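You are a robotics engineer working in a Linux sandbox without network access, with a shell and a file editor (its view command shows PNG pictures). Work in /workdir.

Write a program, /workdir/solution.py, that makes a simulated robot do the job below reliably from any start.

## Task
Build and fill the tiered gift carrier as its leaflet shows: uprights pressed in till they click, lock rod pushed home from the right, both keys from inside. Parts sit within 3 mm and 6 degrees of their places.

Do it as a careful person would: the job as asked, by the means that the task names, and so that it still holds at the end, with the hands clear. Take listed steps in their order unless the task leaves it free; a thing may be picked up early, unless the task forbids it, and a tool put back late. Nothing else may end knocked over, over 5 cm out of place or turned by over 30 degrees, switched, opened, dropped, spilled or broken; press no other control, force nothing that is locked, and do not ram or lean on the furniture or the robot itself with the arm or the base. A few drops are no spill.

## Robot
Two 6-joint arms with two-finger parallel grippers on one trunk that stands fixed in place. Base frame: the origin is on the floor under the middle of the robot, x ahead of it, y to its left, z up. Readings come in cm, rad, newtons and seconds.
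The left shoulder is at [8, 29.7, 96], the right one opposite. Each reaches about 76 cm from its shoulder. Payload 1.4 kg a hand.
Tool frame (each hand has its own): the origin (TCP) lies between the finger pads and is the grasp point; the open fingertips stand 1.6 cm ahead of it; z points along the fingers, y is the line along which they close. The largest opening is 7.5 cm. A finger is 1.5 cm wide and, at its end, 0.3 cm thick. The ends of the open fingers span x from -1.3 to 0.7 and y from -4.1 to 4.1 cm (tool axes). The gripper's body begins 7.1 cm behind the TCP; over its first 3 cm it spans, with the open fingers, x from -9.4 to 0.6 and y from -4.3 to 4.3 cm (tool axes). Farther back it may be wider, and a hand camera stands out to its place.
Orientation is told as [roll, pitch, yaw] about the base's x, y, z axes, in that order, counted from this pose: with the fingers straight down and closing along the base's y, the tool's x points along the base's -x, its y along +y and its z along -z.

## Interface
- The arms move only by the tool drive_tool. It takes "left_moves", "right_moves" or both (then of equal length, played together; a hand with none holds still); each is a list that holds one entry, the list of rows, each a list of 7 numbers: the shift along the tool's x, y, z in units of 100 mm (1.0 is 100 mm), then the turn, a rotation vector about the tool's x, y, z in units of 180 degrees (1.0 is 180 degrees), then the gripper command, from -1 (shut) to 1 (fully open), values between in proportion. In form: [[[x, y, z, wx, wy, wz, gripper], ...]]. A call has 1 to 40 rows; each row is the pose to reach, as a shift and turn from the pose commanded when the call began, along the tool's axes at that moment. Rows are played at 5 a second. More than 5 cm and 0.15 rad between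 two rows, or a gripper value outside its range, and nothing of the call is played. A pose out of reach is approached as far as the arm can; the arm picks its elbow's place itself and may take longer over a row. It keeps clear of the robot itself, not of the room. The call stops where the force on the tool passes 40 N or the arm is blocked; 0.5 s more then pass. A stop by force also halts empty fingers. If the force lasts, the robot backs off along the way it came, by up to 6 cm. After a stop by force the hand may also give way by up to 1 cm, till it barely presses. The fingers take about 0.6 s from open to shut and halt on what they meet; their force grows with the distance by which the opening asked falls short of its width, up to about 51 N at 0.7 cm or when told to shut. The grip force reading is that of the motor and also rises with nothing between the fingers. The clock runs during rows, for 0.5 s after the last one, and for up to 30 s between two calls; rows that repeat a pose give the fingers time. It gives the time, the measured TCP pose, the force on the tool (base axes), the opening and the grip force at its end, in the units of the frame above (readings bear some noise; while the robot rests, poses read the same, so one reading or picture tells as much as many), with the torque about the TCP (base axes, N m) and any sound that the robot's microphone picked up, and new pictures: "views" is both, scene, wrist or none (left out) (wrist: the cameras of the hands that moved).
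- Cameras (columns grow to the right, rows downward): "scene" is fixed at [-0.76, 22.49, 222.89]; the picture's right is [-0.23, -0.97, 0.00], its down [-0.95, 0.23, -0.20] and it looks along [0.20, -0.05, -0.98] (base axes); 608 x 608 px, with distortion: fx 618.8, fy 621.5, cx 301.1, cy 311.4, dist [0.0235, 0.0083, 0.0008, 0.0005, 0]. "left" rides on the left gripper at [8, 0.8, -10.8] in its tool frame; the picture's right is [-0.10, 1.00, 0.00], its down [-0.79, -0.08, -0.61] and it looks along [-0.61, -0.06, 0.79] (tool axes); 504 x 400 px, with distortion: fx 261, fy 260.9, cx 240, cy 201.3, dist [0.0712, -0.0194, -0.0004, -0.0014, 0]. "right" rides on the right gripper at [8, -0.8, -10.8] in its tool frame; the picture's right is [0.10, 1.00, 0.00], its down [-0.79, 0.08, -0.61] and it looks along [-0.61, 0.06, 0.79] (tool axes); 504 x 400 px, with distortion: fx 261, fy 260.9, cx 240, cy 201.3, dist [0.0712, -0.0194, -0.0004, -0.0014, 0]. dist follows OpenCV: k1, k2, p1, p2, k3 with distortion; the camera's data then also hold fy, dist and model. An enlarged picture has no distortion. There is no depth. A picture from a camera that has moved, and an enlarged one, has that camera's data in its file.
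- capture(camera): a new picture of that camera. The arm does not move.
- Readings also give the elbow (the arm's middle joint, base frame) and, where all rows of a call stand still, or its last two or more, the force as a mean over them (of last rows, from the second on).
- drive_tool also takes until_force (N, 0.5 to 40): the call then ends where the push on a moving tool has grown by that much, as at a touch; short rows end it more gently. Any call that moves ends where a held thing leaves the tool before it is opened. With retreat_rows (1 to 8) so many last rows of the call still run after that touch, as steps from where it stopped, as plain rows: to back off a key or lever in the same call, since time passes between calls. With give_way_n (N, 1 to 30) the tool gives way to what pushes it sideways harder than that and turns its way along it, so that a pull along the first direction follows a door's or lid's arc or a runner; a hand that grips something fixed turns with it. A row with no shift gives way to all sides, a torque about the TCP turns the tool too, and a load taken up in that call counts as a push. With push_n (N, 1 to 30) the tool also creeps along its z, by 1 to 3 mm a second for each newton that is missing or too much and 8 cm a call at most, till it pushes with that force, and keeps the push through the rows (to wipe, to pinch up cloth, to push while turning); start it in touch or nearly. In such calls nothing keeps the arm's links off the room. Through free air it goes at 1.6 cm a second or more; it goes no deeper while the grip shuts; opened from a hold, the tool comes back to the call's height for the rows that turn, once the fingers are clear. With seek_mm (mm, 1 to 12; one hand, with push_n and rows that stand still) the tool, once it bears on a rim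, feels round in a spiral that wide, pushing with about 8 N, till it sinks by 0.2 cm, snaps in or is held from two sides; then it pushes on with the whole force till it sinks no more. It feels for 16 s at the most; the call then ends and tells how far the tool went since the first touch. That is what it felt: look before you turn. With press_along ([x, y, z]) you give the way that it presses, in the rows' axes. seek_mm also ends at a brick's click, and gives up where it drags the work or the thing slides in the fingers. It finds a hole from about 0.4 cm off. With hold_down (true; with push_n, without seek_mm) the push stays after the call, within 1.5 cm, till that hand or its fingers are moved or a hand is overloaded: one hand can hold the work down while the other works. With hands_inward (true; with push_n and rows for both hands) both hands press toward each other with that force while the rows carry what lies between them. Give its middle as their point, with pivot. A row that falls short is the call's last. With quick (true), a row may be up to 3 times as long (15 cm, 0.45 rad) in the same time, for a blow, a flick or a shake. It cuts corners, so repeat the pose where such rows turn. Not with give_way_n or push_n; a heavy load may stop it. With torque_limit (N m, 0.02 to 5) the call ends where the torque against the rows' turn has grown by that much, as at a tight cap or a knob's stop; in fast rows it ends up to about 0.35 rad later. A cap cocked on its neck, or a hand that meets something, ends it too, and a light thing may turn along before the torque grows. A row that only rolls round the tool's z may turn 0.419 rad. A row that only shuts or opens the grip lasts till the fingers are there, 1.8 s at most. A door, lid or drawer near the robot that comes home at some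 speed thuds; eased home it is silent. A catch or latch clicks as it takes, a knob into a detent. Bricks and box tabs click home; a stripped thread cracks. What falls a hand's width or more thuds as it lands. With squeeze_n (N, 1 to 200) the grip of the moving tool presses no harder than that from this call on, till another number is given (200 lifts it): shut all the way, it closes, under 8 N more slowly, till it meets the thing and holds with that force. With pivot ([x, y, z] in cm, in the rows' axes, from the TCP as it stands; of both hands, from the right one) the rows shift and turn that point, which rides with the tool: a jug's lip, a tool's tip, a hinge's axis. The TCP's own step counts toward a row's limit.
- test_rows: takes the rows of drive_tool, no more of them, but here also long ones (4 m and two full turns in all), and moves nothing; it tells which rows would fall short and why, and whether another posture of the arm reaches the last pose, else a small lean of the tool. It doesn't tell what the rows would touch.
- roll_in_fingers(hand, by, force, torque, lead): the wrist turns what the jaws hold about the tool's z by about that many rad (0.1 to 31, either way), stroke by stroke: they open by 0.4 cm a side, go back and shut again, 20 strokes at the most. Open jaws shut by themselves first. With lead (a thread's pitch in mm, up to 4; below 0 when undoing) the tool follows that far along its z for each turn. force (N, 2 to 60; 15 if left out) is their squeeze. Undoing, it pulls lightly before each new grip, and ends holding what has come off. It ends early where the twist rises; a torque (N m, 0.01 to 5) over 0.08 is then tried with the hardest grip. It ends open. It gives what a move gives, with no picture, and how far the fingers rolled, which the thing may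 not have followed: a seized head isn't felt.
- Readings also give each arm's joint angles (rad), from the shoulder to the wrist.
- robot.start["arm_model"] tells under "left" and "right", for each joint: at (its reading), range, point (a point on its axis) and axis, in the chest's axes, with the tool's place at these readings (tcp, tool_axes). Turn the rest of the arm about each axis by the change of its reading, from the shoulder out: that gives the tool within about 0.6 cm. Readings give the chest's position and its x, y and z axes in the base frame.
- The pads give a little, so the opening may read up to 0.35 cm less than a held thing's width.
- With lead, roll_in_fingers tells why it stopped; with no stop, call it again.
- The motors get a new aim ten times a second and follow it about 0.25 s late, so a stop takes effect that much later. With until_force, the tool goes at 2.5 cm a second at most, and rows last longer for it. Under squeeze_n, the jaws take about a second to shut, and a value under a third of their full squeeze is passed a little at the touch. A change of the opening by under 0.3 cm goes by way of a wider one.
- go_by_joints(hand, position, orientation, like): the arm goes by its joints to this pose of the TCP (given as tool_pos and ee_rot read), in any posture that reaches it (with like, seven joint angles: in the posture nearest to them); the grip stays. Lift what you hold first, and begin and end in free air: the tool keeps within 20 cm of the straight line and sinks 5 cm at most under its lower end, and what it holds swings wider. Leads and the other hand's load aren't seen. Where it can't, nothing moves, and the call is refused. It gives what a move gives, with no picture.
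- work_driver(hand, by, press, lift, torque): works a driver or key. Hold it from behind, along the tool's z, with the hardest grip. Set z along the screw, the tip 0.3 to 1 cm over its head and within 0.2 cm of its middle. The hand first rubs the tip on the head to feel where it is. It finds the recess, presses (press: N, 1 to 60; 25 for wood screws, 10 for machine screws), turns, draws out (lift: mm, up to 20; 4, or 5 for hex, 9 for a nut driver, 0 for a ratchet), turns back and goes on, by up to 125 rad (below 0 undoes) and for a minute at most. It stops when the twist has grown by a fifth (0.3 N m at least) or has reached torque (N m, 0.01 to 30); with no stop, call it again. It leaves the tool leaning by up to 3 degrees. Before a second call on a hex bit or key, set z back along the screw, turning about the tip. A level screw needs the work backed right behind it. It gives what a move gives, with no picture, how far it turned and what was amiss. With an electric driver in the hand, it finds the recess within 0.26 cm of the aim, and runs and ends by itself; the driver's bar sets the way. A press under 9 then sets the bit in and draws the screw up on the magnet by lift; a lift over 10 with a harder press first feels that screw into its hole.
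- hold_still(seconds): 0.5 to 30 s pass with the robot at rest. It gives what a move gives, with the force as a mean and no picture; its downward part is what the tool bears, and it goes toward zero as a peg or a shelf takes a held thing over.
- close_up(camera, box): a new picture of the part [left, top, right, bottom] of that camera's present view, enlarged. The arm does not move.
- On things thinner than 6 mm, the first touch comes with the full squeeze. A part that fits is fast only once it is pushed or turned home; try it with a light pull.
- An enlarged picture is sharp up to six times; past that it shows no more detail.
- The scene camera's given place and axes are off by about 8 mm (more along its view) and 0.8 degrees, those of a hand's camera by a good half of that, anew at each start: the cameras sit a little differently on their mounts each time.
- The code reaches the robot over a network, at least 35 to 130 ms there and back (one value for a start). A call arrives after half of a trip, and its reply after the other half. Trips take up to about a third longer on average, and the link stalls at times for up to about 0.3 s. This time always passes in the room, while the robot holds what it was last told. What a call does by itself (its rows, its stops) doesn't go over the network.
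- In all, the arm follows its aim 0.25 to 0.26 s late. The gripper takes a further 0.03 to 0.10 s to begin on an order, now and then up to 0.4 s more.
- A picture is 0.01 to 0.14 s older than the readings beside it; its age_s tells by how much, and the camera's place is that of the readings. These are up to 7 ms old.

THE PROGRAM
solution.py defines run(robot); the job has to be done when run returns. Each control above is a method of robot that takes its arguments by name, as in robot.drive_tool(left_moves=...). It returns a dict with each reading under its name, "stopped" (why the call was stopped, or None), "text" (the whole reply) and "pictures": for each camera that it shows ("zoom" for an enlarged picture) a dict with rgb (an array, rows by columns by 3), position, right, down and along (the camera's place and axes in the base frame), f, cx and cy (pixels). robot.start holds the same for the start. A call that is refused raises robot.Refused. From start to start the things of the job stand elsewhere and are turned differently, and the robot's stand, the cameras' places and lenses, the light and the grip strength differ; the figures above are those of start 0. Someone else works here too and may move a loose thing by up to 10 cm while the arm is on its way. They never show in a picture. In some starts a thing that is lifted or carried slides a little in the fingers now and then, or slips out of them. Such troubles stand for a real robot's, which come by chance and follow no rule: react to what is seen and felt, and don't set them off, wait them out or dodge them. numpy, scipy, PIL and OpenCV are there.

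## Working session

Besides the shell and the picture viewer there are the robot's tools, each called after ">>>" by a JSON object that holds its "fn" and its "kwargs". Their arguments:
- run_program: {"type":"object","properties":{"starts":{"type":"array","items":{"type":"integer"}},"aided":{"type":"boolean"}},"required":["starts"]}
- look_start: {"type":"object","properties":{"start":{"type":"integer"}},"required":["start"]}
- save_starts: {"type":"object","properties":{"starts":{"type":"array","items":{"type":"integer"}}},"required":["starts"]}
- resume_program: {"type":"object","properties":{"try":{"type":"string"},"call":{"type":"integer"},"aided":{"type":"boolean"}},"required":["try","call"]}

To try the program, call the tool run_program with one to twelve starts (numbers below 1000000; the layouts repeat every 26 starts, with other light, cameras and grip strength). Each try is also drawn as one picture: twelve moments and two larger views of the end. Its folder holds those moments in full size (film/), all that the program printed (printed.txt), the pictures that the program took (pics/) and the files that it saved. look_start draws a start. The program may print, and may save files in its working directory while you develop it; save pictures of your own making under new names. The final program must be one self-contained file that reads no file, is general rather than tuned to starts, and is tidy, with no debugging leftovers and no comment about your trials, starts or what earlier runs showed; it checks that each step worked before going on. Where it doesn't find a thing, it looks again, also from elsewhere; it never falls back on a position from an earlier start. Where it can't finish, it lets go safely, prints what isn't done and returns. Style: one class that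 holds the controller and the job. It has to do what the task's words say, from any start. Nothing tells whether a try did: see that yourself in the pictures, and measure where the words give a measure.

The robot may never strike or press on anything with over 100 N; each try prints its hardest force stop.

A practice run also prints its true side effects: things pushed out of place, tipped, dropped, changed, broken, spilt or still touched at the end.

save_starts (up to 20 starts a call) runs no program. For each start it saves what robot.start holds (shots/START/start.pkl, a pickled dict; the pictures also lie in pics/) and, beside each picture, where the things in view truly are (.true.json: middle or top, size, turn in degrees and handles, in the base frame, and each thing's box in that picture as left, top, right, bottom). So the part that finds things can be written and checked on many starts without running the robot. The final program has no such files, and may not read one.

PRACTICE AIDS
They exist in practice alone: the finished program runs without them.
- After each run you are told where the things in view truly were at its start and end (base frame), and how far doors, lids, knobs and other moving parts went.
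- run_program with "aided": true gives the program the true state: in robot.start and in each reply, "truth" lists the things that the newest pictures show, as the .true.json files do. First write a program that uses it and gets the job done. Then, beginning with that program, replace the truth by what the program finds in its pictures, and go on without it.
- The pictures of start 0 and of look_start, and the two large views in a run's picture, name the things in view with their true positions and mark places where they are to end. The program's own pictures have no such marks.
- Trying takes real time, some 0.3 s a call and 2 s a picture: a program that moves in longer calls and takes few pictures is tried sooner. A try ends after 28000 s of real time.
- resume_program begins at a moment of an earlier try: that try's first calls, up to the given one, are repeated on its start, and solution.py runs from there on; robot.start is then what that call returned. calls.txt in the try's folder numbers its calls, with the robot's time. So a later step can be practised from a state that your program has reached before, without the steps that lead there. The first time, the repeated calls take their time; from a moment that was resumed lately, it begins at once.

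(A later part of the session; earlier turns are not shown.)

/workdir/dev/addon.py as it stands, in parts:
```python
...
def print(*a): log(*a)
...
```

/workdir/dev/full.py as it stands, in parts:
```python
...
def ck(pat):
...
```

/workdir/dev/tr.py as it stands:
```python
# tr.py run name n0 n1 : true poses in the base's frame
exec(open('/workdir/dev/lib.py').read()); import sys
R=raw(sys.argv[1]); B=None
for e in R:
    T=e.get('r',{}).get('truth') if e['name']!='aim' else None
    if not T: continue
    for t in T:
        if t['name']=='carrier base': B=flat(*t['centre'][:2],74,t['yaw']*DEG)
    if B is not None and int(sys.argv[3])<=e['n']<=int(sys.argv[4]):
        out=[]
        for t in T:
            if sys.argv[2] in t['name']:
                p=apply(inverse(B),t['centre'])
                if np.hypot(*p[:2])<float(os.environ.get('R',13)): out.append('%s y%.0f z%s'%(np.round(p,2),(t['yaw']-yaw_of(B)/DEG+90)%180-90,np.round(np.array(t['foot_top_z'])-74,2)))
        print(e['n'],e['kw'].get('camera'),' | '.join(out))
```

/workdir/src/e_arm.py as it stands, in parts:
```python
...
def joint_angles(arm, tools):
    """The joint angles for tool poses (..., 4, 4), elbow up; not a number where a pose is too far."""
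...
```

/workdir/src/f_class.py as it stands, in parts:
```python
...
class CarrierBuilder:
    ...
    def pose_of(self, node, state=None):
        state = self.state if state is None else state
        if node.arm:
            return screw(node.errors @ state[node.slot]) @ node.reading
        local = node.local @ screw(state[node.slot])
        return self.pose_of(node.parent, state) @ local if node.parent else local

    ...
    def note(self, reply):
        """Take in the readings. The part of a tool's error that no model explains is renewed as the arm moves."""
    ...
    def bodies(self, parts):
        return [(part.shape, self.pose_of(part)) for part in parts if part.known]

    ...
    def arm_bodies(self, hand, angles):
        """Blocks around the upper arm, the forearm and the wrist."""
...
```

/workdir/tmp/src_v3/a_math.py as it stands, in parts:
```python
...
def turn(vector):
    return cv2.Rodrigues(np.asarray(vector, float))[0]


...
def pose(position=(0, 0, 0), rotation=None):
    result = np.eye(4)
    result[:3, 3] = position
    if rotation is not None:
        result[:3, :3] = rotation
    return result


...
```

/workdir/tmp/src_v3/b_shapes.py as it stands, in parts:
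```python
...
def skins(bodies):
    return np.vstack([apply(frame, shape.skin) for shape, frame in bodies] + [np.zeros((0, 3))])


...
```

View /workdir/tmp/a.png

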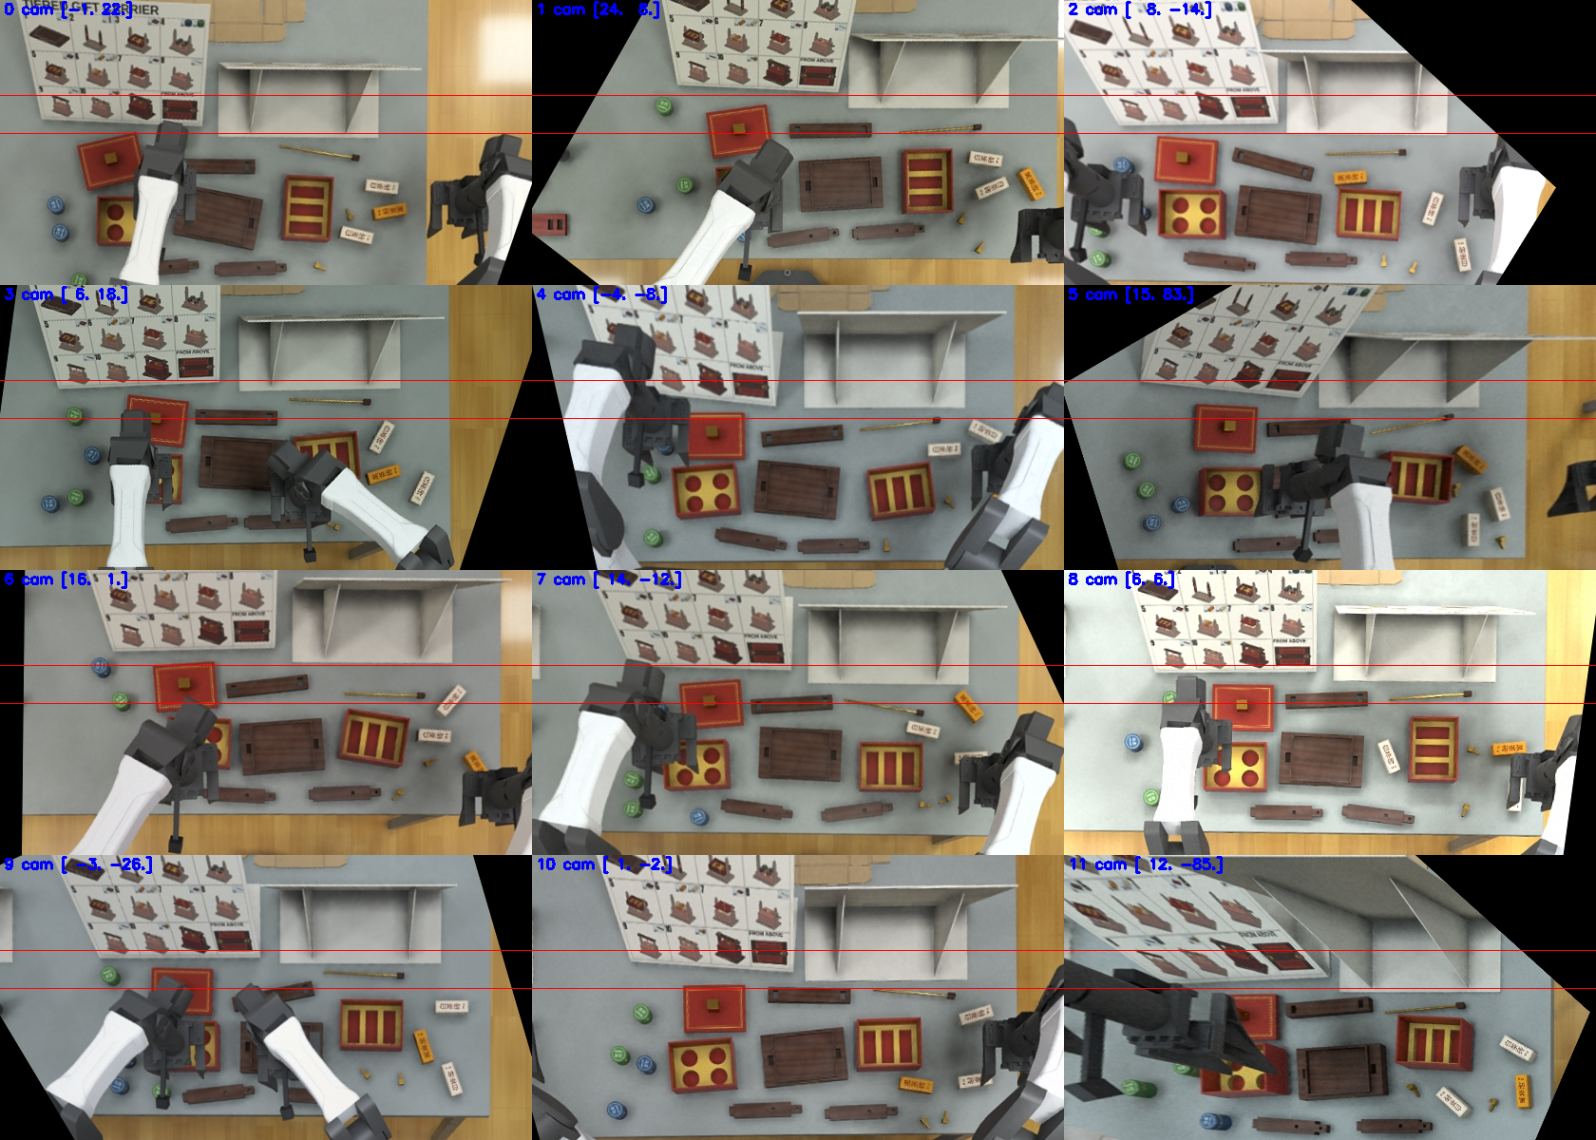

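```bash
cd /workdir && cat > tmp/t44.py <<'E'
exec(open('/workdir/dev/replay.py').read())
c=ck('/workdir/runs/028_start36/ck_*_s13.pkl'); R=raw('028_start36'); h=c.hands[1]
a=[e for e in R if e['name']=='aim' and e['n']==656][0]['aim']
for e in R:
    if e['name']=='drive_tool' and e['n'] in (657,658,659):
        rows=np.array(e['kw']['right_moves'][0])
        for k,r in enumerate(rows):
            T=a@pose(r[:3]*10,turn(r[3:6]*math.pi)); W=skins(c.arm_bodies(h,joint_angles(h.arm,T))[2:])
            if e['n']>657 and (k%2 or k==len(rows)-1): print(e['n'],k,T[:3,3].round(1),W[W[:,0].argmax()].round(1))
        a=T; c.note(e['r']); W=skins(c.arm_bodies(h,h.angles)[2:]); print('reading',h.reading[:3,3].round(1),W[W[:,0].argmax()].round(1),'true',c.pose_of(h)[:3,3].round(1))
c=ck('/workdir/runs/028_start36/ck_*_survey.pkl')
print([(p.name,skins(c.bodies([p]))[:,0].max().round(1)) for p in c.parts if p.name in('lid','rod','bar')])
E
python3 tmp/t44.py
```

```text
reading [ 46.5 -20.2  96. ] [ 48.7 -20.5 115.4] true [ 46.5 -21.5  95.8]
658 1 [ 48.6 -19.4  98.9] [ 50.7 -21.4 118.3]
658 3 [ 50.2 -18.8 102.1] [ 52.1 -20.4 120.8]
658 5 [ 51.5 -18.3 105.3] [ 53.2 -21.5 123.7]
658 7 [ 53.  -17.4 104.3] [ 55.6 -21.4 122.4]
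658 9 [ 54.7 -16.1 100.1] [ 58.6 -22.3 118.3]
658 11 [ 55.8 -14.9  96.2] [ 61.  -21.4 113.8]
658 13 [ 56.4 -13.9  92.5] [ 62.7 -20.6 109.7]
658 15 [ 56.8 -13.1  89.3] [ 64.  -20.  105.9]
658 17 [ 56.9 -12.4  86.6] [ 64.8 -19.5 102.7]
658 19 [ 56.9 -11.9  84.3] [ 65.3 -19.2 100.1]
reading [ 57.1 -12.   85.1] [ 65.2 -19.4 101.1] true [ 57.4 -13.8  85. ]
659 1 [ 56.7 -11.4  82.4] [ 65.6 -18.9  97.8]
659 3 [ 56.6 -11.1  80.8] [ 65.8 -18.6  95.9]
659 5 [ 56.4 -10.8  79.4] [ 65.9 -18.4  94.2]
reading [ 60.  -10.4  84.8] [ 66.7 -18.7 100.8] true [ 60.4 -12.2  84.7]
[('lid', np.float64(60.9)), ('rod', np.float64(58.4)), ('bar', np.float64(59.6))]
```

```bash
cd /workdir && ./l2 028_start2 938 1046 | grep -v "see \|RETH\|>watch" | cut -c1-140 | head -90; python3 dev/tr.py 028_start2 key 940 1046 | sed 's/\[-8.*| //' | cut -c1-130 | awk '{k=$3$4$5$6$7$8$9$10$11$12$13$14} k!=p{print} {p=k}' | head -50
```

```text
940 mv r 44 lead [-.08 .02 -.06] F [ 0. 0.1 -0.6] 
941 >line_up right right key [5.10 .00 19.38] 
943 ERR key [.09 .53 -.01] sd [.02 .07 .04] world [-.61 1.68 .08]
943 off [-.03 .05 -.02][2.60 .50 -.19] 
943 >line_up right right key [5.20 .00 18.08] 
944 mv r 1 lead [.10 -.08 -.04] F [-0.8 -0.2 -1. ] 
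945 mv r 1 lead [.09 -.09 .01] F [-0.1 -0.6 -1.1] 
947 ERR key [.10 .60 -.11] sd [.02 .06 .04] world [-.54 1.66 -.01]
947 off [-.08 -.11 -.12][.10 -.25 -.38] 
948 mv r 1 lead [.04 -.10 -.07] F [-0.4 0.4 1.9] 
949 mv r 1 lead [.05 -.14 -.37] F [0.2 0.5 3. ] 
950 mv r 1 lead [.02 -.13 -.74] F [0. 1.1 3.1] 
951 mv r 1 lead [.02 -.15 -.43] F [-0.9 -1. 0.5] 
951 >advance right [35.63 9.03 94.36] 
952 mv r 1 lead [-.04 -.45 -.42] F [-0.3 1. 1.4] nose[-1.68 .02 -.02][.06 .23 .02]
953 mv r 1 lead [-.17 -.60 -.41] F [-0.8 -1. 1.5] nose[-1.46 .12 -.02][.35 .50 -.20]
954 mv r 1 lead [-.20 -.74 -.39] F [-1.2 -1.2 0.6] nose[-1.26 .02 -.01][.09 .23 .19]
955 mv r 1 lead [-.33 -.75 -.40] F [1.5 1.5 2.8] nose[-.95 .15 .01][.10 .23 .07]
956 mv r 1 lead [-.43 -.87 -.41] F [-0.3 0.4 1.5] nose[-.73 .07 -.00][-.24 .24 -.32]
957 mv r 1 lead [-.45 -1.25 -.48] F [1.6 4.5 2.2] nose[-.80 -.01 .06][.28 .84 .23]
958 mv r 20 lead [-.51 -1.15 -.45] F [0.4 2.1 1. ] nose[-.70 .04 .02][-.12 .84 -.04]
959 mv r 1 lead [-.54 -1.28 -.47] F [0.2 1.3 0.7] nose[-.70 .02 .02][.10 .75 -.11]
960 mv r 20 lead [-.66 -1.20 -.46] F [ 0.6 0.6 -0.1] nose[-.62 .16 .03][.29 .14 -.05]
961 mv r 1 lead [-.77 -1.27 -.47] F [0.9 2.3 1.8] nose[-.64 .12 .02][.40 .34 .05]
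962 mv r 1 lead [-.76 -1.29 -.46] F [-1.2 -2. -0.6] nose[-.66 -.01 .00][.18 -.01 .04]
963 mv r 20 lead [-.76 -.80 -.43] F [ 0.3 -0.7 -0.1] nose[-.14 .07 .01][.22 -1.07 -.16]
963 <advance True
965 ERR key [.04 .59 -.10] sd [.02 .10 .05] world [-.45 1.73 -.00]
965 >let_go right base [36.34 8.46 91.92]
966 mv r 1 lead [-.54 -.46 -.33] F [ 0.4 -0.1 -0.3] 
966 >withdraw right
967 mv r 4 lead [-.19 .10 -.16] F [-1.3 -1.9 -0.5] 
967 >push_home right key
967 >travel right [35.92 11.07 96.09] 
968 mv r 1 lead [-.14 -.01 .13] F [ 0.1 0. -0.1] 
969 mv r 8 lead [-.07 .09 -.16] F [-1.9 -2.1 -0.3] 
971 misfit [-1.17 -.02 -.03]1.9
972 mv r 2 lead [-.03 -.02 .25] F [1.4 1. 1.1] 
973 mv r 1 lead [.04 .08 .39] F [-0.2 1. 0.9] 
974 mv r 1 lead [.04 -.05 .35] F [1.2 2.6 0.1] 
975 mv r 1 lead [.09 -.02 .33] F [ 0.6 0.2 -0.8] 
976 mv r 1 lead [.16 -.14 .34] F [-0.6 -0.2 0.7] 
977 mv r 1 lead [.06 -.17 .32] F [0.4 1.3 1.1] 
978 mv r 1 lead [.10 -.19 .31] F [-1.5 -2.2 -1.3] 
979 mv r 1 lead [.04 -.27 .25] F [-0.8 -1.4 0. ] 
980 mv r 1 lead [.01 -.32 .19] F [1.1 2.8 0.7] 
981 mv r 1 lead [-.11 -.61 .16] F [0.3 2.1 0. ] 
982 mv r 1 lead [-.21 -.90 .15] F [0. 1.8 0. ] 
983 mv r 4 lead [-.24 .04 -.04] F [-0.3 -2.1 0.3] 
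985 misfit [-.04 .04 .00]5.1
986 mv r 1 lead [-.33 -.14 .24] F [1.7 3.1 0.4] 
987 mv r 1 lead [-.26 -.14 .42] F [ 0.5 1.6 -1.2] 
988 mv r 1 lead [-.13 -.07 .43] F [1.1 1.9 1.7] 
989 mv r 1 lead [-.00 -.04 .37] F [0.5 1.6 1. ] 
990 mv r 1 lead [-.06 -.12 .33] F [0.7 3.3 0. ] 
991 mv r 1 lead [-.06 -.18 .31] F [0.1 0.9 0.3] 
992 mv r 1 lead [-.15 -.48 .26] F [-0.1 0.7 -0.9] 
993 mv r 1 lead [-.27 -.76 .25] F [0.1 2.1 0.4] 
994 mv r 1 lead [-.35 -1.05 .18] F [ 1.6 2. -1.1] 
995 mv r 1 lead [-.43 -1.38 .08] F [0.8 2.6 0.4] 
996 mv r 4 lead [-.10 .15 -.07] F [-1.4 -2.1 -0.8] 
998 misfit [-.04 .04 -.02]5.5
999 mv r 1 lead [-.00 .10 -.11] F [ 0.1 -1. 1.2] 
1000 mv r 1 lead [-.04 -.19 .20] F [ 0.9 0.8 -0.5] 
1001 mv r 1 lead [-.04 -.12 .29] F [0.4 1.2 0.2] 
1002 mv r 1 lead [.03 -.10 .34] F [0.6 1.3 0.6] 
1003 mv r 1 lead [-.09 -.22 .25] F [1.1 1.9 0.7] 
1004 mv r 1 lead [-.19 -.52 .13] F [0.9 4. 0.7] 
1005 mv r 1 lead [-.25 -.84 -.10] F [-0.6 0.7 -0.6] 
1006 mv r 1 lead [-.34 -1.16 -.19] F [0.3 3.9 1.2] 
1007 mv r 1 lead [-.39 -1.48 -.24] F [-1. -0.1 -0.8] 
1008 mv r 4 lead [-.02 .02 -.09] F [ 0.7 -0.5 0.3] 
1010 misfit [-.10 .02 .01]3.7
1011 mv r 1 lead [-.10 -.16 .17] F [0.7 0.3 1.1] 
1012 mv r 1 lead [.02 -.07 .47] F [0.6 1.3 0.2] 
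1013 mv r 1 lead [.09 -.11 .35] F [ 0.5 0.7 -0.2] 
1014 mv r 1 lead [.04 -.25 .31] F [-1. 0.7 1.2] 
1015 mv r 1 lead [-.07 -.54 .26] F [0.8 2.4 1. ] 
1016 mv r 1 lead [-.20 -.84 .22] F [ 0.8 2.4 -0.7] 
1017 mv r 1 lead [-.34 -1.15 .14] F [ 1.2 4.1 -0.2] 
1018 mv r 1 lead [-.46 -1.46 .10] F [ 0.3 2.9 -0.7] 
1019 mv r 4 lead [-.17 -.04 -.11] F [-1.6 -2. -1.5] 
1021 misfit [-.05 .08 -.02]5.5
1021 >withdraw right
1022 mv r 4 lead [-.12 -.05 -.13] F [ 0.2 0.5 -0.3] 
1022 >confirm right key
1024 misfit [-.05 .05 -.01]5.3
1024 SETBACK it does not sit in its place
1024 SETBACK it does not sit in its place
1024 >recover
940 None [ 5.49 -0.24 20.2 ] y0 z[19.4 21.1]
944 None [ 5.44 -0.65 19.  ] y0 z[18.1 19.8]
945 None [ 5.51 -0.44 18.9 ] y0 z[18.1 19.7]
948 None [ 5.51 -0.44 18.6 ] y0 z[17.8 19.5]
952 None [ 5.5  -0.34 18.6 ] y0 z[17.8 19.5]
953 None [ 5.7  -0.31 18.7 ] y0 z[17.8 19.5]
954 None [ 6.   -0.27 18.6 ] y0 z[17.8 19.5]
955 None [ 6.19 -0.24 18.6 ] y0 z[17.8 19.5]
956 None [ 6.41 -0.31 18.6 ] y0 z[17.8 19.5]
957 None [ 6.41 -0.31 18.7 ] y0 z[17.8 19.5]
958 None [ 6.42 -0.41 18.7 ] y0 z[17.8 19.5]
960 None [ 6.49 -0.2  18.7 ] y0 z[17.8 19.5]
961 None [ 6.49 -0.2  18.6 ] y0 z[17.8 19.5]
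963 None [ 7.08 -0.12 18.6 ] y0 z[17.8 19.4]
967 None [ 7.48 -0.06 18.6 ] y2 z[17.8 19.4]
977 None [ 7.58 -0.05 18.6 ] y3 z[17.8 19.4]
978 None [ 7.89 -0.1  18.6 ] y5 z[17.8 19.4]
979 None [ 8.19 -0.06 18.6 ] y4 z[17.8 19.4]
980 None [ 8.49 -0.02 18.6 ] y5 z[17.8 19.4]
992 None [ 8.49 -0.02 18.6 ] y4 z[17.8 19.4]
994 None [ 8.49 -0.02 18.6 ] y5 z[17.8 19.5]
995 None [ 8.49 -0.02 18.7 ] y5 z[17.8 19.5]
996 None [ 8.49 -0.02 18.6 ] y5 z[17.8 19.4]
1003 None [ 8.49 -0.02 18.6 ] y3 z[17.8 19.4]
1004 None [ 8.49 -0.02 18.6 ] y4 z[17.8 19.4]
1005 None [ 8.49 -0.02 18.7 ] y4 z[17.8 19.6]
1006 None [ 8.49 -0.02 18.6 ] y4 z[17.8 19.4]
1007 None [ 8.49 -0.02 18.6 ] y5 z[17.8 19.4]
1015 None [ 8.49 -0.02 18.6 ] y4 z[17.8 19.4]
1017 None [ 8.49 -0.02 18.6 ] y5 z[17.8 19.4]
1045 None [ 8.1  -0.03 19.  ] y5 z[18.2 19.8]
1046 None [ 8.5   0.03 18.6 ] y5 z[17.8 19.4]
```

```bash
cd /workdir && ./l2 028_start9 566 618 | grep -v "see \|>watch" | cut -c1-140 | head -70; R=30 python3 dev/tr.py 028_start9 rod 560 616 | cut -c1-130 | awk '{k=$3$4$5$6$7$8$9$10$11$12$13$14} k!=p{print} {p=k}' | head -50
```

```text
566 RETHOUGHT rod
566 ERR rod [.26 -.38 -1.43] sd [.15 .11 .59] world [-1.69 -.97 -1.30]
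566 >line_up right lock rod [11.68 -.00 11.90] 
567 mv r 2 lead [.03 .33 .57] F [-0.8 0.1 -1.5] 
568 mv r 1 lead [.11 .47 .93] F [ 2.2 0.8 -2.2] 
569 mv r 1 lead [.22 .48 1.16] F [ 0.2 -0.1 -2.7] 
570 mv r 3 lead [-.14 -.02 .27] F [ 0.9 -0.8 -1.4] 
571 RETHOUGHT arm
572 ERR rod [.16 .07 -.37] sd [.04 .03 .07] world [-1.22 -.89 -.24]
573 mv r 1 lead [-.07 .26 .67] F [-0.5 -0.4 -0.6] 
574 mv r 1 lead [-.05 .26 .70] F [ 0.2 0. -0.9] 
575 mv r 1 lead [-.00 .45 .83] F [-3.1 -0.3 -2.1] 
576 mv r 1 lead [.08 .43 .83] F [-1.7 -0.6 -3.5] 
578 RETHOUGHT rod
578 RETHOUGHT arm
578 ERR rod [.33 -.14 -1.02] sd [.12 .11 .53] world [-1.44 -1.04 -.89]
579 mv r 1 lead [.11 .82 1.22] F [-1.8 -0.9 -4.2] 
580 mv r 1 lead [.15 .86 1.53] F [-1.2 0.1 -3.6] 
581 mv r 1 lead [.17 1.08 1.80] F [-0.9 0. -5.5] 
582 mv r 3 lead [-.11 .10 .88] F [ 2.5 1.2 -1. ] 
583 RETHOUGHT arm
584 RETHOUGHT rod
584 ERR rod [.25 -.03 -.27] sd [.08 .09 .41] world [-1.35 -.96 -.14]
585 mv r 1 lead [-.10 .43 1.05] F [ 0.5 -0.3 -0.6] 
586 mv r 1 lead [-.03 .59 1.16] F [ 1.3 0.3 -3.1] 
587 mv r 1 lead [.07 .72 1.27] F [-0.4 -0.7 -2.8] 
588 mv r 1 lead [.12 .80 1.38] F [-0.1 -0.3 -4.3] 
589 RETHOUGHT arm
590 ERR rod [.14 .03 -.16] sd [.03 .02 .06] world [-1.27 -.86 -.04]
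590 off [.28 .08 .11][-.01 -.89 -.49] 
590 >advance right [41.83 -15.92 87.13] 
591 mv r 1 lead [.01 1.00 1.24] F [ 0.5 -0.3 -2.1] nose[1.46 .16 -.13][.44 -.78 -.17]
592 mv r 1 lead [-.07 1.06 1.19] F [-3.3 -1.1 -3.9] nose[1.09 -.03 -.16][.56 -.61 .32]
593 mv r 2 lead [.00 1.16 1.18] F [-0.1 -0.4 -2.3] nose[.35 -.08 .03][.32 .00 .08]
594 mv r 1 lead [.06 1.09 1.17] F [-2.6 -0.4 -4.1] nose[-.08 -.06 .10][-.45 .21 .02]
594 <advance True
596 RETHOUGHT rod
596 ERR rod [.30 -.28 -1.19] sd [.19 .23 .95] world [-1.58 -1.02 -1.06]
596 >line_up right lock rod [10.38 -.00 11.90] 
597 mv r 1 lead [.04 .83 1.44] F [-0.6 -0.2 -3.6] 
598 mv r 1 lead [.04 .68 1.58] F [ 0.3 0.3 -3.3] 
599 mv r 1 lead [.03 .54 1.66] F [-0.2 1.1 -7.4] 
600 mv r 1 lead [.02 .43 1.75] F [-1.1 0.7 -3.6] 
602 RETHOUGHT rod
602 ERR rod [.33 -.30 -1.42] sd [.16 .19 .81] world [-1.61 -1.04 -1.30]
603 mv r 1 lead [.04 .56 2.03] F [ 3.3 1.5 -5.3] 
604 mv r 1 lead [.11 .69 2.19] F [ 1.7 0.4 -4.4] 
605 mv r 1 lead [.21 .80 2.38] F [ 0.5 0.1 -5.4] 
606 mv r 1 lead [.28 .89 2.50] F [ 1.8 1.3 -6.3] 
608 RETHOUGHT rod
608 ERR rod [.38 -.45 -1.75] sd [.14 .14 .66] world [-1.76 -1.09 -1.63]
609 mv r 2 lead [.33 .82 2.77] F [ 0.6 0.4 -6.7] 
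610 mv r 2 lead [-.01 .16 .48] F [ 0.6 1. -1.3] 
610 SETBACK the arm is 
610 >back_out right lock rod 
611 mv r 2 lead [-.03 .21 .77] F [ 0.2 0.3 -1.6] 
612 mv r 11 lead [-.08 .26 .92] F [-0.9 0.8 -1.4] 
613 mv r 2 lead [-.11 .28 .77] F [-1.4 1.3 -1.9] 
614 mv r 9 lead [-.20 .08 .50] F [-1.9 1.1 -1. ] 
615 mv r 3 lead [-.17 -.02 .15] F [ 0.6 0.5 -1.5] 
616 mv r 2 lead [-.19 -.24 .17] F [-3.2 1.4 -0.8] 
616 SETBACK the arm is 
616 SETBACK the arm is 
616 >recover
616 >overview
560 None [10.3  -0.12 12.  ] y0 z[10.9 13. ]
561 None [ 9.2  -0.14 11.9 ] y0 z[10.8 13. ]
562 None [ 6.9  -0.08 12.  ] y0 z[10.9 13.1]
563 None [ 4.3   0.08 12.  ] y0 z[11.  13.1]
564 None [ 3.1  -0.05 12.  ] y0 z[11.  13.1]
567 None [ 3.   -0.05 12.2 ] y-1 z[10.7 13.7]
568 None [ 3.   -0.05 12.2 ] y-1 z[10.7 13.6]
569 None [ 3.   -0.05 12.2 ] y0 z[10.8 13.5]
570 None [ 3.5  -0.04 12.  ] y0 z[10.7 13.4]
572 right [ 3.5  -0.04 12.  ] y0 z[10.7 13.3]
573 None [ 3.5  -0.04 12.  ] y-1 z[10.8 13.1]
574 None [ 3.2  -0.04 12.1 ] y0 z[11.1 13. ]
575 None [ 3.2  -0.14 12.1 ] y0 z[11.1 13. ]
579 None [ 3.1  -0.15 12.1 ] y1 z[11.2 13. ]
580 None [ 3.   -0.05 12.1 ] y1 z[11.2 13. ]
581 None [ 3.   -0.05 12.1 ] y1 z[11.1 13. ]
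582 None [ 3.4  -0.04 12.1 ] y1 z[11.2 13. ]
585 None [ 3.4   0.06 12.1 ] y0 z[11.1 13. ]
586 None [ 3.3   0.06 12.  ] y0 z[11.  13.1]
587 None [ 3.3   0.06 12.  ] y-1 z[10.9 13.1]
588 None [ 3.3   0.06 12.  ] y0 z[10.9 13.1]
591 None [ 3.2   0.06 12.  ] y0 z[11.  13.1]
592 None [ 2.8  -0.05 12.  ] y0 z[11. 13.]
593 None [ 2.1  -0.16 12.1 ] y0 z[11.2 13. ]
594 None [ 1.6  -0.07 12.1 ] y0 z[11.2 13. ]
597 None [ 1.3  -0.08 12.1 ] y0 z[11.2 13. ]
603 None [ 1.9  -0.07 12.1 ] y1 z[11.2 13. ]
606 None [ 1.9  -0.07 12.1 ] y0 z[11.1 13. ]
608 right [ 1.9  -0.07 12.1 ] y1 z[11.1 13. ]
609 None [ 1.9  -0.07 12.1 ] y1 z[11.2 13. ]
610 None [ 2.    0.03 12.  ] y1 z[11.1 13. ]
611 None [ 3.    0.05 12.1 ] y1 z[11.2 13. ]
612 None [11.1   0.09 12.1 ] y1 z[11.1 13.2]
613 None [12.4   0.02 12.2 ] y1 z[11.  13.4]
614 None [18.9   0.13 12.3 ] y1 z[11.2 13.5]
615 None [20.1   0.05 12.5 ] y1 z[11.4 13.6]
616 None [21.5  -0.02 12.  ] y1 z[10.7 13.3]
```

```bash
cd /workdir && wc -l src/*.py && cat mk.sh && cat src/a_math.py src/e_arm.py
```

```text
   93 src/a_math.py
  117 src/b_shapes.py
  221 src/c_parts.py
  205 src/d_fit.py
   85 src/e_arm.py
   81 src/e_find.py
  183 src/f_class.py
  150 src/g_motion.py
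  151 src/h_vision.py
  137 src/i_plan.py
  416 src/j_job.py
 1839 total
#!/bin/bash
# mk.sh -> development build; mk.sh final -> the plain program
cd /workdir; cat src/[a-z]_*.py > solution.py
[ "$1" = final ] || printf "\n\nexec(compile(open('/workdir/dev/addon.py').read(), 'addon', 'exec'))\n" >> solution.py
python3 -m pyflakes solution.py 2>/dev/null; python3 -c "compile(open('solution.py').read(),'s','exec')"; wc -l solution.py
import math
from contextlib import suppress
from types import SimpleNamespace as Record

import cv2
import numpy as np
from scipy.spatial import ConvexHull
from scipy.spatial.transform import Rotation

X, Y, Z = np.eye(3)
DEG = math.pi / 180
DOWN = np.diag([-1.0, 1.0, -1.0])


# ---------------------------------------------------------------- poses (4 x 4, cm)

def turn(vector):
    return cv2.Rodrigues(np.asarray(vector, float))[0]


def turn_of(matrix):
    return Rotation.from_matrix(matrix[:3, :3]).as_rotvec()


def pose(position=(0, 0, 0), rotation=None):
    result = np.eye(4)
    result[:3, 3] = position
    if rotation is not None:
        result[:3, :3] = rotation
    return result


def flat(x, y, z, yaw=0.0):
    return pose((x, y, z), turn(Z * yaw))


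def yaw_of(frame):
    return math.atan2(frame[1, 0], frame[0, 0])


def inverse(frame):
    return pose(-frame[:3, :3].T @ frame[:3, 3], frame[:3, :3].T)


def apply(frame, points):
    return np.asarray(points, float) @ frame[:3, :3].T + frame[:3, 3]


def shifted(frame, shift):
    return pose(frame[:3, 3] + shift, frame[:3, :3])


def blend(first, second, share):
    swing = turn(share * turn_of(second[:3, :3] @ first[:3, :3].T))
    return pose(first[:3, 3] + share * (second[:3, 3] - first[:3, 3]), swing @ first[:3, :3])


def apart(first, second):
    """Distance and angle between two poses."""
    return (np.linalg.norm(first[:3, 3] - second[:3, 3]),
            np.linalg.norm(turn_of(first[:3, :3].T @ second[:3, :3])))


def screw(twist):
    """The rigid motion of a twist (velocity at the origin, then turn)."""
    shift, spin = twist[:3], twist[3:]
    once = np.cross(spin, shift)
    return pose(shift + once / 2 + np.cross(spin, once) / 6, turn(spin))


def twist_of(motion):
    spin = turn_of(motion)
    once = np.cross(spin, motion[:3, 3])
    return np.r_[motion[:3, 3] - once / 2 + np.cross(spin, once) / 12, spin]


def carried(frame):
    """The matrix that takes twists in a frame's own axes into the outer ones."""
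    axes = frame[:3, :3]
    return np.block([[axes, np.cross(frame[:3, 3], axes.T).T], [np.zeros((3, 3)), axes]])


def freedom(frame, shifts, turns):
    """Twists (columns) of one standard deviation along and about the axes of a frame."""
    axes, pivot = frame[:3, :3].T, frame[:3, 3]
    columns = [np.r_[axis * size, 0, 0, 0] for axis, size in zip(axes, np.broadcast_to(shifts, 3)) if size]
    columns += [np.r_[np.cross(pivot, axis), axis] * size * DEG
                for axis, size in zip(axes, np.broadcast_to(turns, 3)) if size]
    return np.array(columns).T


def unit(vector):
    return np.asarray(vector, float) / np.linalg.norm(vector)


# ---------------------------------------------------------------- the arm's geometry

JOINTS = [0, 1, 3, 4, 5, 6]
STIFFNESS = np.array([80, 80, 80, 11, 11, 11]) * 100.0
SQUARE = np.array([0, 0, 1, 1, 1, 0]) * math.pi / 2
INWARD = 1.22  # how far a shoulder may swing inward before the elbow meets the trunk


def chain(arm, angles):
    """The tool's pose, the joints' axes and points on them."""
    motion, axes, points = np.eye(4), [], []
    for axis, point, change in zip(arm.axes, arm.points, angles - arm.at):
        axes.append(motion[:3, :3] @ axis)
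        points.append(apply(motion, point))
        swing = turn(axis * change)
        motion = motion @ pose(point - swing @ point, swing)
    return motion @ arm.tool, np.array(axes), np.array(points)


def make_arm(model, chest):
    """The arm's model, restated for the square posture: upper arm up, forearm ahead, fingers down."""
    arm = Record(at=np.array(model['at'])[JOINTS], axes=np.array([unit(model['axis'][k]) for k in JOINTS]),
                 points=apply(chest, np.array(model['point'])[JOINTS]),
                 tool=chest @ pose(model['tcp'], Rotation.from_matrix(np.array(model['tool_axes']).T).as_matrix()))
    tool, axes, points = chain(arm, SQUARE)
    wrist = np.array([points[5, 0], points[5, 1], points[4, 2]])
    limits = np.array(model['range'])[JOINTS]
    limits[0, 1] = min(limits[0, 1], INWARD)
    return Record(at=SQUARE, axes=axes, points=points, tool=tool, wrist=wrist, range=limits,
                  wrist_in_tool=apply(inverse(tool), wrist))


def joint_angles(arm, tools):
    """The joint angles for tool poses (..., 4, 4), elbow up; not a number where a pose is too far."""
    foot, shoulder, elbow, knuckle = arm.points[:4]
    wrist = tools[..., :3, :3] @ arm.wrist_in_tool + tools[..., :3, 3] - foot
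    heading = np.arctan2(wrist[..., 1], wrist[..., 0])
    rows = tools[..., :3, :3] @ DOWN
    cos, sin = np.cos(heading)[..., None], np.sin(heading)[..., None]
    out, across = cos * rows[..., 0, :] + sin * rows[..., 1, :], cos * rows[..., 1, :] - sin * rows[..., 0, :]
    pitch, roll = np.arctan2(out[..., 2], rows[..., 2, 2]), -np.arcsin(np.clip(across[..., 2], -1, 1))
    spin = np.arctan2(across[..., 0], across[..., 1])
    drop = knuckle[2] - arm.wrist[2]
    ahead = np.hypot(wrist[..., 0], wrist[..., 1]) + drop * np.sin(pitch) - (shoulder[0] - foot[0])
    above = wrist[..., 2] + drop * np.cos(pitch) - (shoulder[2] - foot[2])
    upper, fore = np.linalg.norm(elbow - shoulder), np.linalg.norm(knuckle - elbow)
    cosine = (ahead ** 2 + above ** 2 - upper ** 2 - fore ** 2) / (2 * upper * fore)
    bend = np.arccos(np.where(np.abs(cosine) < 1, cosine, np.nan))
    lean = np.arctan2(ahead, above) - np.arctan2(fore * np.sin(bend), upper + fore * cosine)
    bend = bend - math.atan2(knuckle[0] - elbow[0], knuckle[2] - elbow[2])
    signs = np.sign(arm.axes[range(6), (2, 1, 1, 1, 0, 2)])
    return SQUARE + signs * np.stack([heading, lean, bend, pitch - lean - bend, roll, spin], axis=-1)


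def joint_room(arm, tools):
    """How far the postures for the tool poses are from a joint limit, a stretched elbow or a locked wrist."""
    angles = joint_angles(arm, tools)
    room = np.minimum(angles - arm.range[:, 0], arm.range[:, 1] - angles).min(-1)
    room = np.minimum(room, np.minimum((angles[..., 2] - 0.4) / 2, 1.25 - np.abs(angles[..., 4] - SQUARE[4])))
    return np.nan_to_num(room, nan=-1.0)


def error_twists(arm, angles):
    """How the true tool differs from its reading (6, 24), for errors of one standard deviation each.

    They are: the joints' zero points, their sag under weight, the arm's mounting, and what remains at the tool.
    """
    tool, axes, points = chain(arm, angles)
    joints = np.c_[np.cross(points, axes), axes].T * DEG
    levers = (np.cross(apply(tool, (-4, 0, -9)) - points, -Z) * axes).sum(1)
    return np.c_[joints * (1.0, 1.0, 1.0, 1.8, 1.8, 2.2), joints * levers * (0, 0.015, 0.02, 0.06, 0.06, 0.06),
                 freedom(pose(arm.points[0]), 0.12, 0.12), freedom(tool, 0.09, 0.18)]


def bends(arm, angles, point, force):
    """How far the joints' commands must lead them to press with a force (N) at a point."""
    _, axes, points = chain(arm, angles)
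    return (np.cross(point - points, force) * axes).sum(1) / STIFFNESS


def tool_reading(reply, name):
    rotation = Rotation.from_euler('xyz', reply[name + '_ee_rot']).as_matrix() @ DOWN
    return pose(reply[name + '_tool_pos'], rotation), np.array(reply[name + '_joint angles'])[JOINTS]
```

```bash
cd /workdir && cat src/f_class.py
```

```text
# ---------------------------------------------------------------- the leaflet

TIERS = ('round', 'slotted', 'lid')


def leaflet():
    """The steps in their order. Places are in the base's frame: x to the right, y away from the robot, z up.

    A part comes in along its path of offsets from the place; it is lined up afresh at each of them.
    """
    steps = []

    def add(name, kind, place, path, support=None, colours=None):
        steps.append(Record(name=name, kind=kind, place=place, path=[np.array(offset, float) for offset in path],
                            support=support, colours=colours, part=None, seat=None, done=False))
        return steps[-1]

    def lowered(*heights):
        return [Z * height for height in heights]

    sides = (('left', -1), ('right', 1))
    uprights = [add(f'{name} upright', 'upright', flat(8.7 * side, 0, 1.8), lowered(3.0, 1.55)) for name, side in sides]
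    lower = add('round-welled tray', 'round', flat(0, 0, 1.8), lowered(19.0, 17.4, 14.6, 1.0))
    for depth, y in (('back', 1), ('front', -1)):
        for name, side in sides:
            add(f'{depth} {name} tin', 'tin', flat(3.6 * side, 2.6 * y, 2.8), lowered(5.0, 1.3), lower,
                ['blue' if side == y else 'green'])
    upper = add('slotted tray', 'slotted', flat(0, 0, 5.7), lowered(15.1, 13.5, 10.7, 1.0), lower)
    for name, x, colours in (('left', -4.6, ['white']), ('right', 4.6, ['white']), ('middle', 0, ['orange', 'gold'])):
        add(f'{name} tea finger', 'finger', flat(x, 0, 6.7), lowered(5.0, 1.3), upper, colours)
    add('lid', 'lid', flat(0, 0, 9.6), lowered(11.2, 9.6, 6.8, 1.0), upper)
    add('lock rod', 'rod', flat(9.28, 0, 11.9), [X * left for left in (21.1, 19.8, 18.5, 11.9, 10.6, 2.4, 1.1)])
    add('handle bar', 'bar', flat(0, 0, 16.52), lowered(4.8, 3.35))
    for (name, side), upright in zip(sides, uprights):
        add(f'{name} key', 'key', flat(8.1 * side, 0, 17.72, math.pi * (side < 0)),
            [(-2.6 * side, 0, 1.6), (-2.5 * side, 0, 0.3)], upright)
    return steps


class Setback(Exception):
    """Something did not go as planned."""


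class CarrierBuilder:
    """Keeps one joint estimate of the arms' errors, the cameras and the parts, and builds the carrier with it."""

    def __init__(self, robot):
        self.robot, start = robot, robot.start
        self.random = np.random.default_rng(0)
        self.kinds, self.steps = all_kinds(), leaflet()
        self.jaws, self.palm = (jaw_shape(-1), jaw_shape(1)), palm_shape()
        self.links = [block((-4, -4.5, -4), (4, 4.5, 30.5)), block((-5, -4, -4), (3.5, 4, 29)), wrist_shape()]
        self.trunk = block((-30, -38, 0), (15, 38, 125), 0), np.eye(4)
        self.state, self.doubt = np.zeros(0), np.zeros((0, 0))
        self.table = self.add_node(None, flat(0, 0, 74))
        self.loosen(self.table, self.table.local, (0, 0, 0.3), 0)
        self.scene = self.add_camera('scene', None, camera_frame(start['pictures']['scene']), (0.8, 0.8, 1.5), 0.8)
        self.hands = [self.add_hand(name, side) for name, side in (('left', 1), ('right', -1))]
        self.parts = [self.add_part('base', ['wood'])] + [self.add_part(step.kind, step.colours) for step in self.steps]
        self.base, self.limit, self.front, self.clicks = self.parts[0], None, 40.0, 0
        self.note(start)

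    # ------------------------------------------------------------ the estimate

    def allot(self, count, variance=0.0):
        start = len(self.state)
        self.state, self.doubt = np.pad(self.state, (0, count)), np.pad(self.doubt, (0, count))
        self.doubt[start:, start:] = variance * np.eye(count)
        return slice(start, start + count)

    def add_node(self, parent, local, **details):
        return Record(parent=parent, local=local, slot=self.allot(6), arm=None, **details)

    def add_camera(self, name, parent, frame, shifts, turns):
        local = frame if parent is None else inverse(parent.reading) @ frame
        camera = self.add_node(parent, local, name=name, lens=lens_of(self.robot.start['pictures'][name]))
        self.loosen(camera, frame, shifts, turns)
        return camera

    def add_hand(self, name, side):
        start = self.robot.start
        arm = make_arm(start['arm_model'][name], pose(start['chest position']))
        reading, angles = tool_reading(start, name)
        hand = Record(name=name, side=side, arm=arm, parent=None, slot=self.allot(24, 1.0), reading=reading, angles=angles,
                      aim=reading, errors=error_twists(arm, angles), asked=7.5, load=None)
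        hand.camera = self.add_camera(name, hand, camera_frame(start['pictures'][name]), (0.3, 0.3, 0.7), 0.35)
        return hand

    def add_part(self, name, colours):
        kind = self.kinds[name]
        return self.add_node(self.table, np.eye(4), name=name, kind=kind, shape=kind.shape, colours=colours or kind.colours,
                             known=False, failed=[])

    def pose_of(self, node, state=None):
        state = self.state if state is None else state
        if node.arm:
            return screw(node.errors @ state[node.slot]) @ node.reading
        local = node.local @ screw(state[node.slot])
        return self.pose_of(node.parent, state) @ local if node.parent else local

    def rates_of(self, node):
        """The twist of a node for each entry of the state."""
        rates = self.rates_of(node.parent) if node.parent else np.zeros((6, len(self.state)))
        rates[:, node.slot] = node.errors if node.arm else carried(self.pose_of(node))
        return rates

    def loosen(self, node, frame, shifts, turns):
        """Grow the doubt about a node by shifts (cm) along and turns (degrees) about the axes of a frame."""
        twists = carried(inverse(self.pose_of(node))) @ freedom(frame, shifts, turns)
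        self.doubt[node.slot, node.slot] += twists @ twists.T

    def distrust(self, hand):
        """Grow the doubt about an arm's errors."""
        self.doubt[hand.slot, hand.slot] += np.diag([0.03] * 18 + [9.0] * 6)

    def pin(self, hand, point, direction, miss):
        """Learn from touch: a point of the load is not `miss` off its line through the carrier, as was thought."""
        row = np.r_[direction, np.cross(point, direction)] @ (self.rates_of(hand.load) - self.rates_of(self.base))
        if miss ** 2 > 4 * (row @ self.doubt @ row + 0.08 ** 2):
            self.distrust(hand)
        gain = self.doubt @ row / (row @ self.doubt @ row + 0.08 ** 2)
        self.state, self.doubt = self.state - gain * miss, self.doubt - np.outer(gain, row @ self.doubt)

    def attach(self, part, parent, frame, shifts, turns, axes=None):
        """Start afresh with a part that is at about this pose and moves with the parent."""
        part.parent, part.local, part.known = parent, inverse(self.pose_of(parent)) @ frame, True
        self.state[part.slot] = self.doubt[part.slot] = self.doubt[:, part.slot] = 0
        self.loosen(part, pose(apply(frame, part.shape.middle)) if axes is None else axes, shifts, turns)

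    def note(self, reply):
        """Take in the readings. The part of a tool's error that no model explains is renewed as the arm moves."""
        for hand in self.hands:
            reading, angles = tool_reading(reply, hand.name)
            keep = math.exp(-max(0.0, np.linalg.norm(angles - hand.angles) - 0.002) / 0.6)
            rest = slice(hand.slot.stop - 6, hand.slot.stop)
            self.state[rest] *= keep
            self.doubt[rest] *= keep
            self.doubt[:, rest] *= keep
            self.doubt[rest, rest] += (1 - keep ** 2) * np.eye(6)
            hand.reading, hand.angles, hand.errors = reading, angles, error_twists(hand.arm, angles)
            hand.opening = reply[hand.name + '_opening']

    def reading_for(self, hand, tool):
        """What the arm reads when its tool truly has this pose."""
        reading = inverse(self.pose_of(hand) @ inverse(hand.reading)) @ tool
        for _ in range(2):
            angles = joint_angles(hand.arm, reading)
            if np.isfinite(angles).all():
                reading = screw(-error_twists(hand.arm, angles) @ self.state[hand.slot]) @ tool
        return reading

    def height(self):
        return self.pose_of(self.table)[2, 3]

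    def bodies(self, parts):
        return [(part.shape, self.pose_of(part)) for part in parts if part.known]

    def gripper(self, tool, opening):
        jaws = [(jaw, tool @ pose(side * Y * opening / 2)) for jaw, side in zip(self.jaws, (-1, 1))]
        return jaws + [(self.palm, tool)]

    def arm_bodies(self, hand, angles):
        """Blocks around the upper arm, the forearm and the wrist."""
        tool, axes, points = chain(hand.arm, angles)
        wrist = apply(tool, hand.arm.wrist_in_tool)
        frames = []
        for start, end in ((points[1], points[2]), (points[2], points[3]), (wrist, points[3])):
            ahead = unit(end - start)
            frames.append(pose(start, np.array([np.cross(axes[1], ahead), axes[1], ahead]).T))
        return list(zip(self.links, frames))

    def posture(self, hand):
        """The joint angles as they truly are."""
        angles = joint_angles(hand.arm, self.pose_of(hand))
        return angles if np.isfinite(angles).all() else hand.angles

    def robot_bodies(self, hand):
        return self.gripper(self.pose_of(hand), hand.opening) + self.arm_bodies(hand, self.posture(hand))

    def other(self, hand):
        return self.hands[hand is self.hands[0]]
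```

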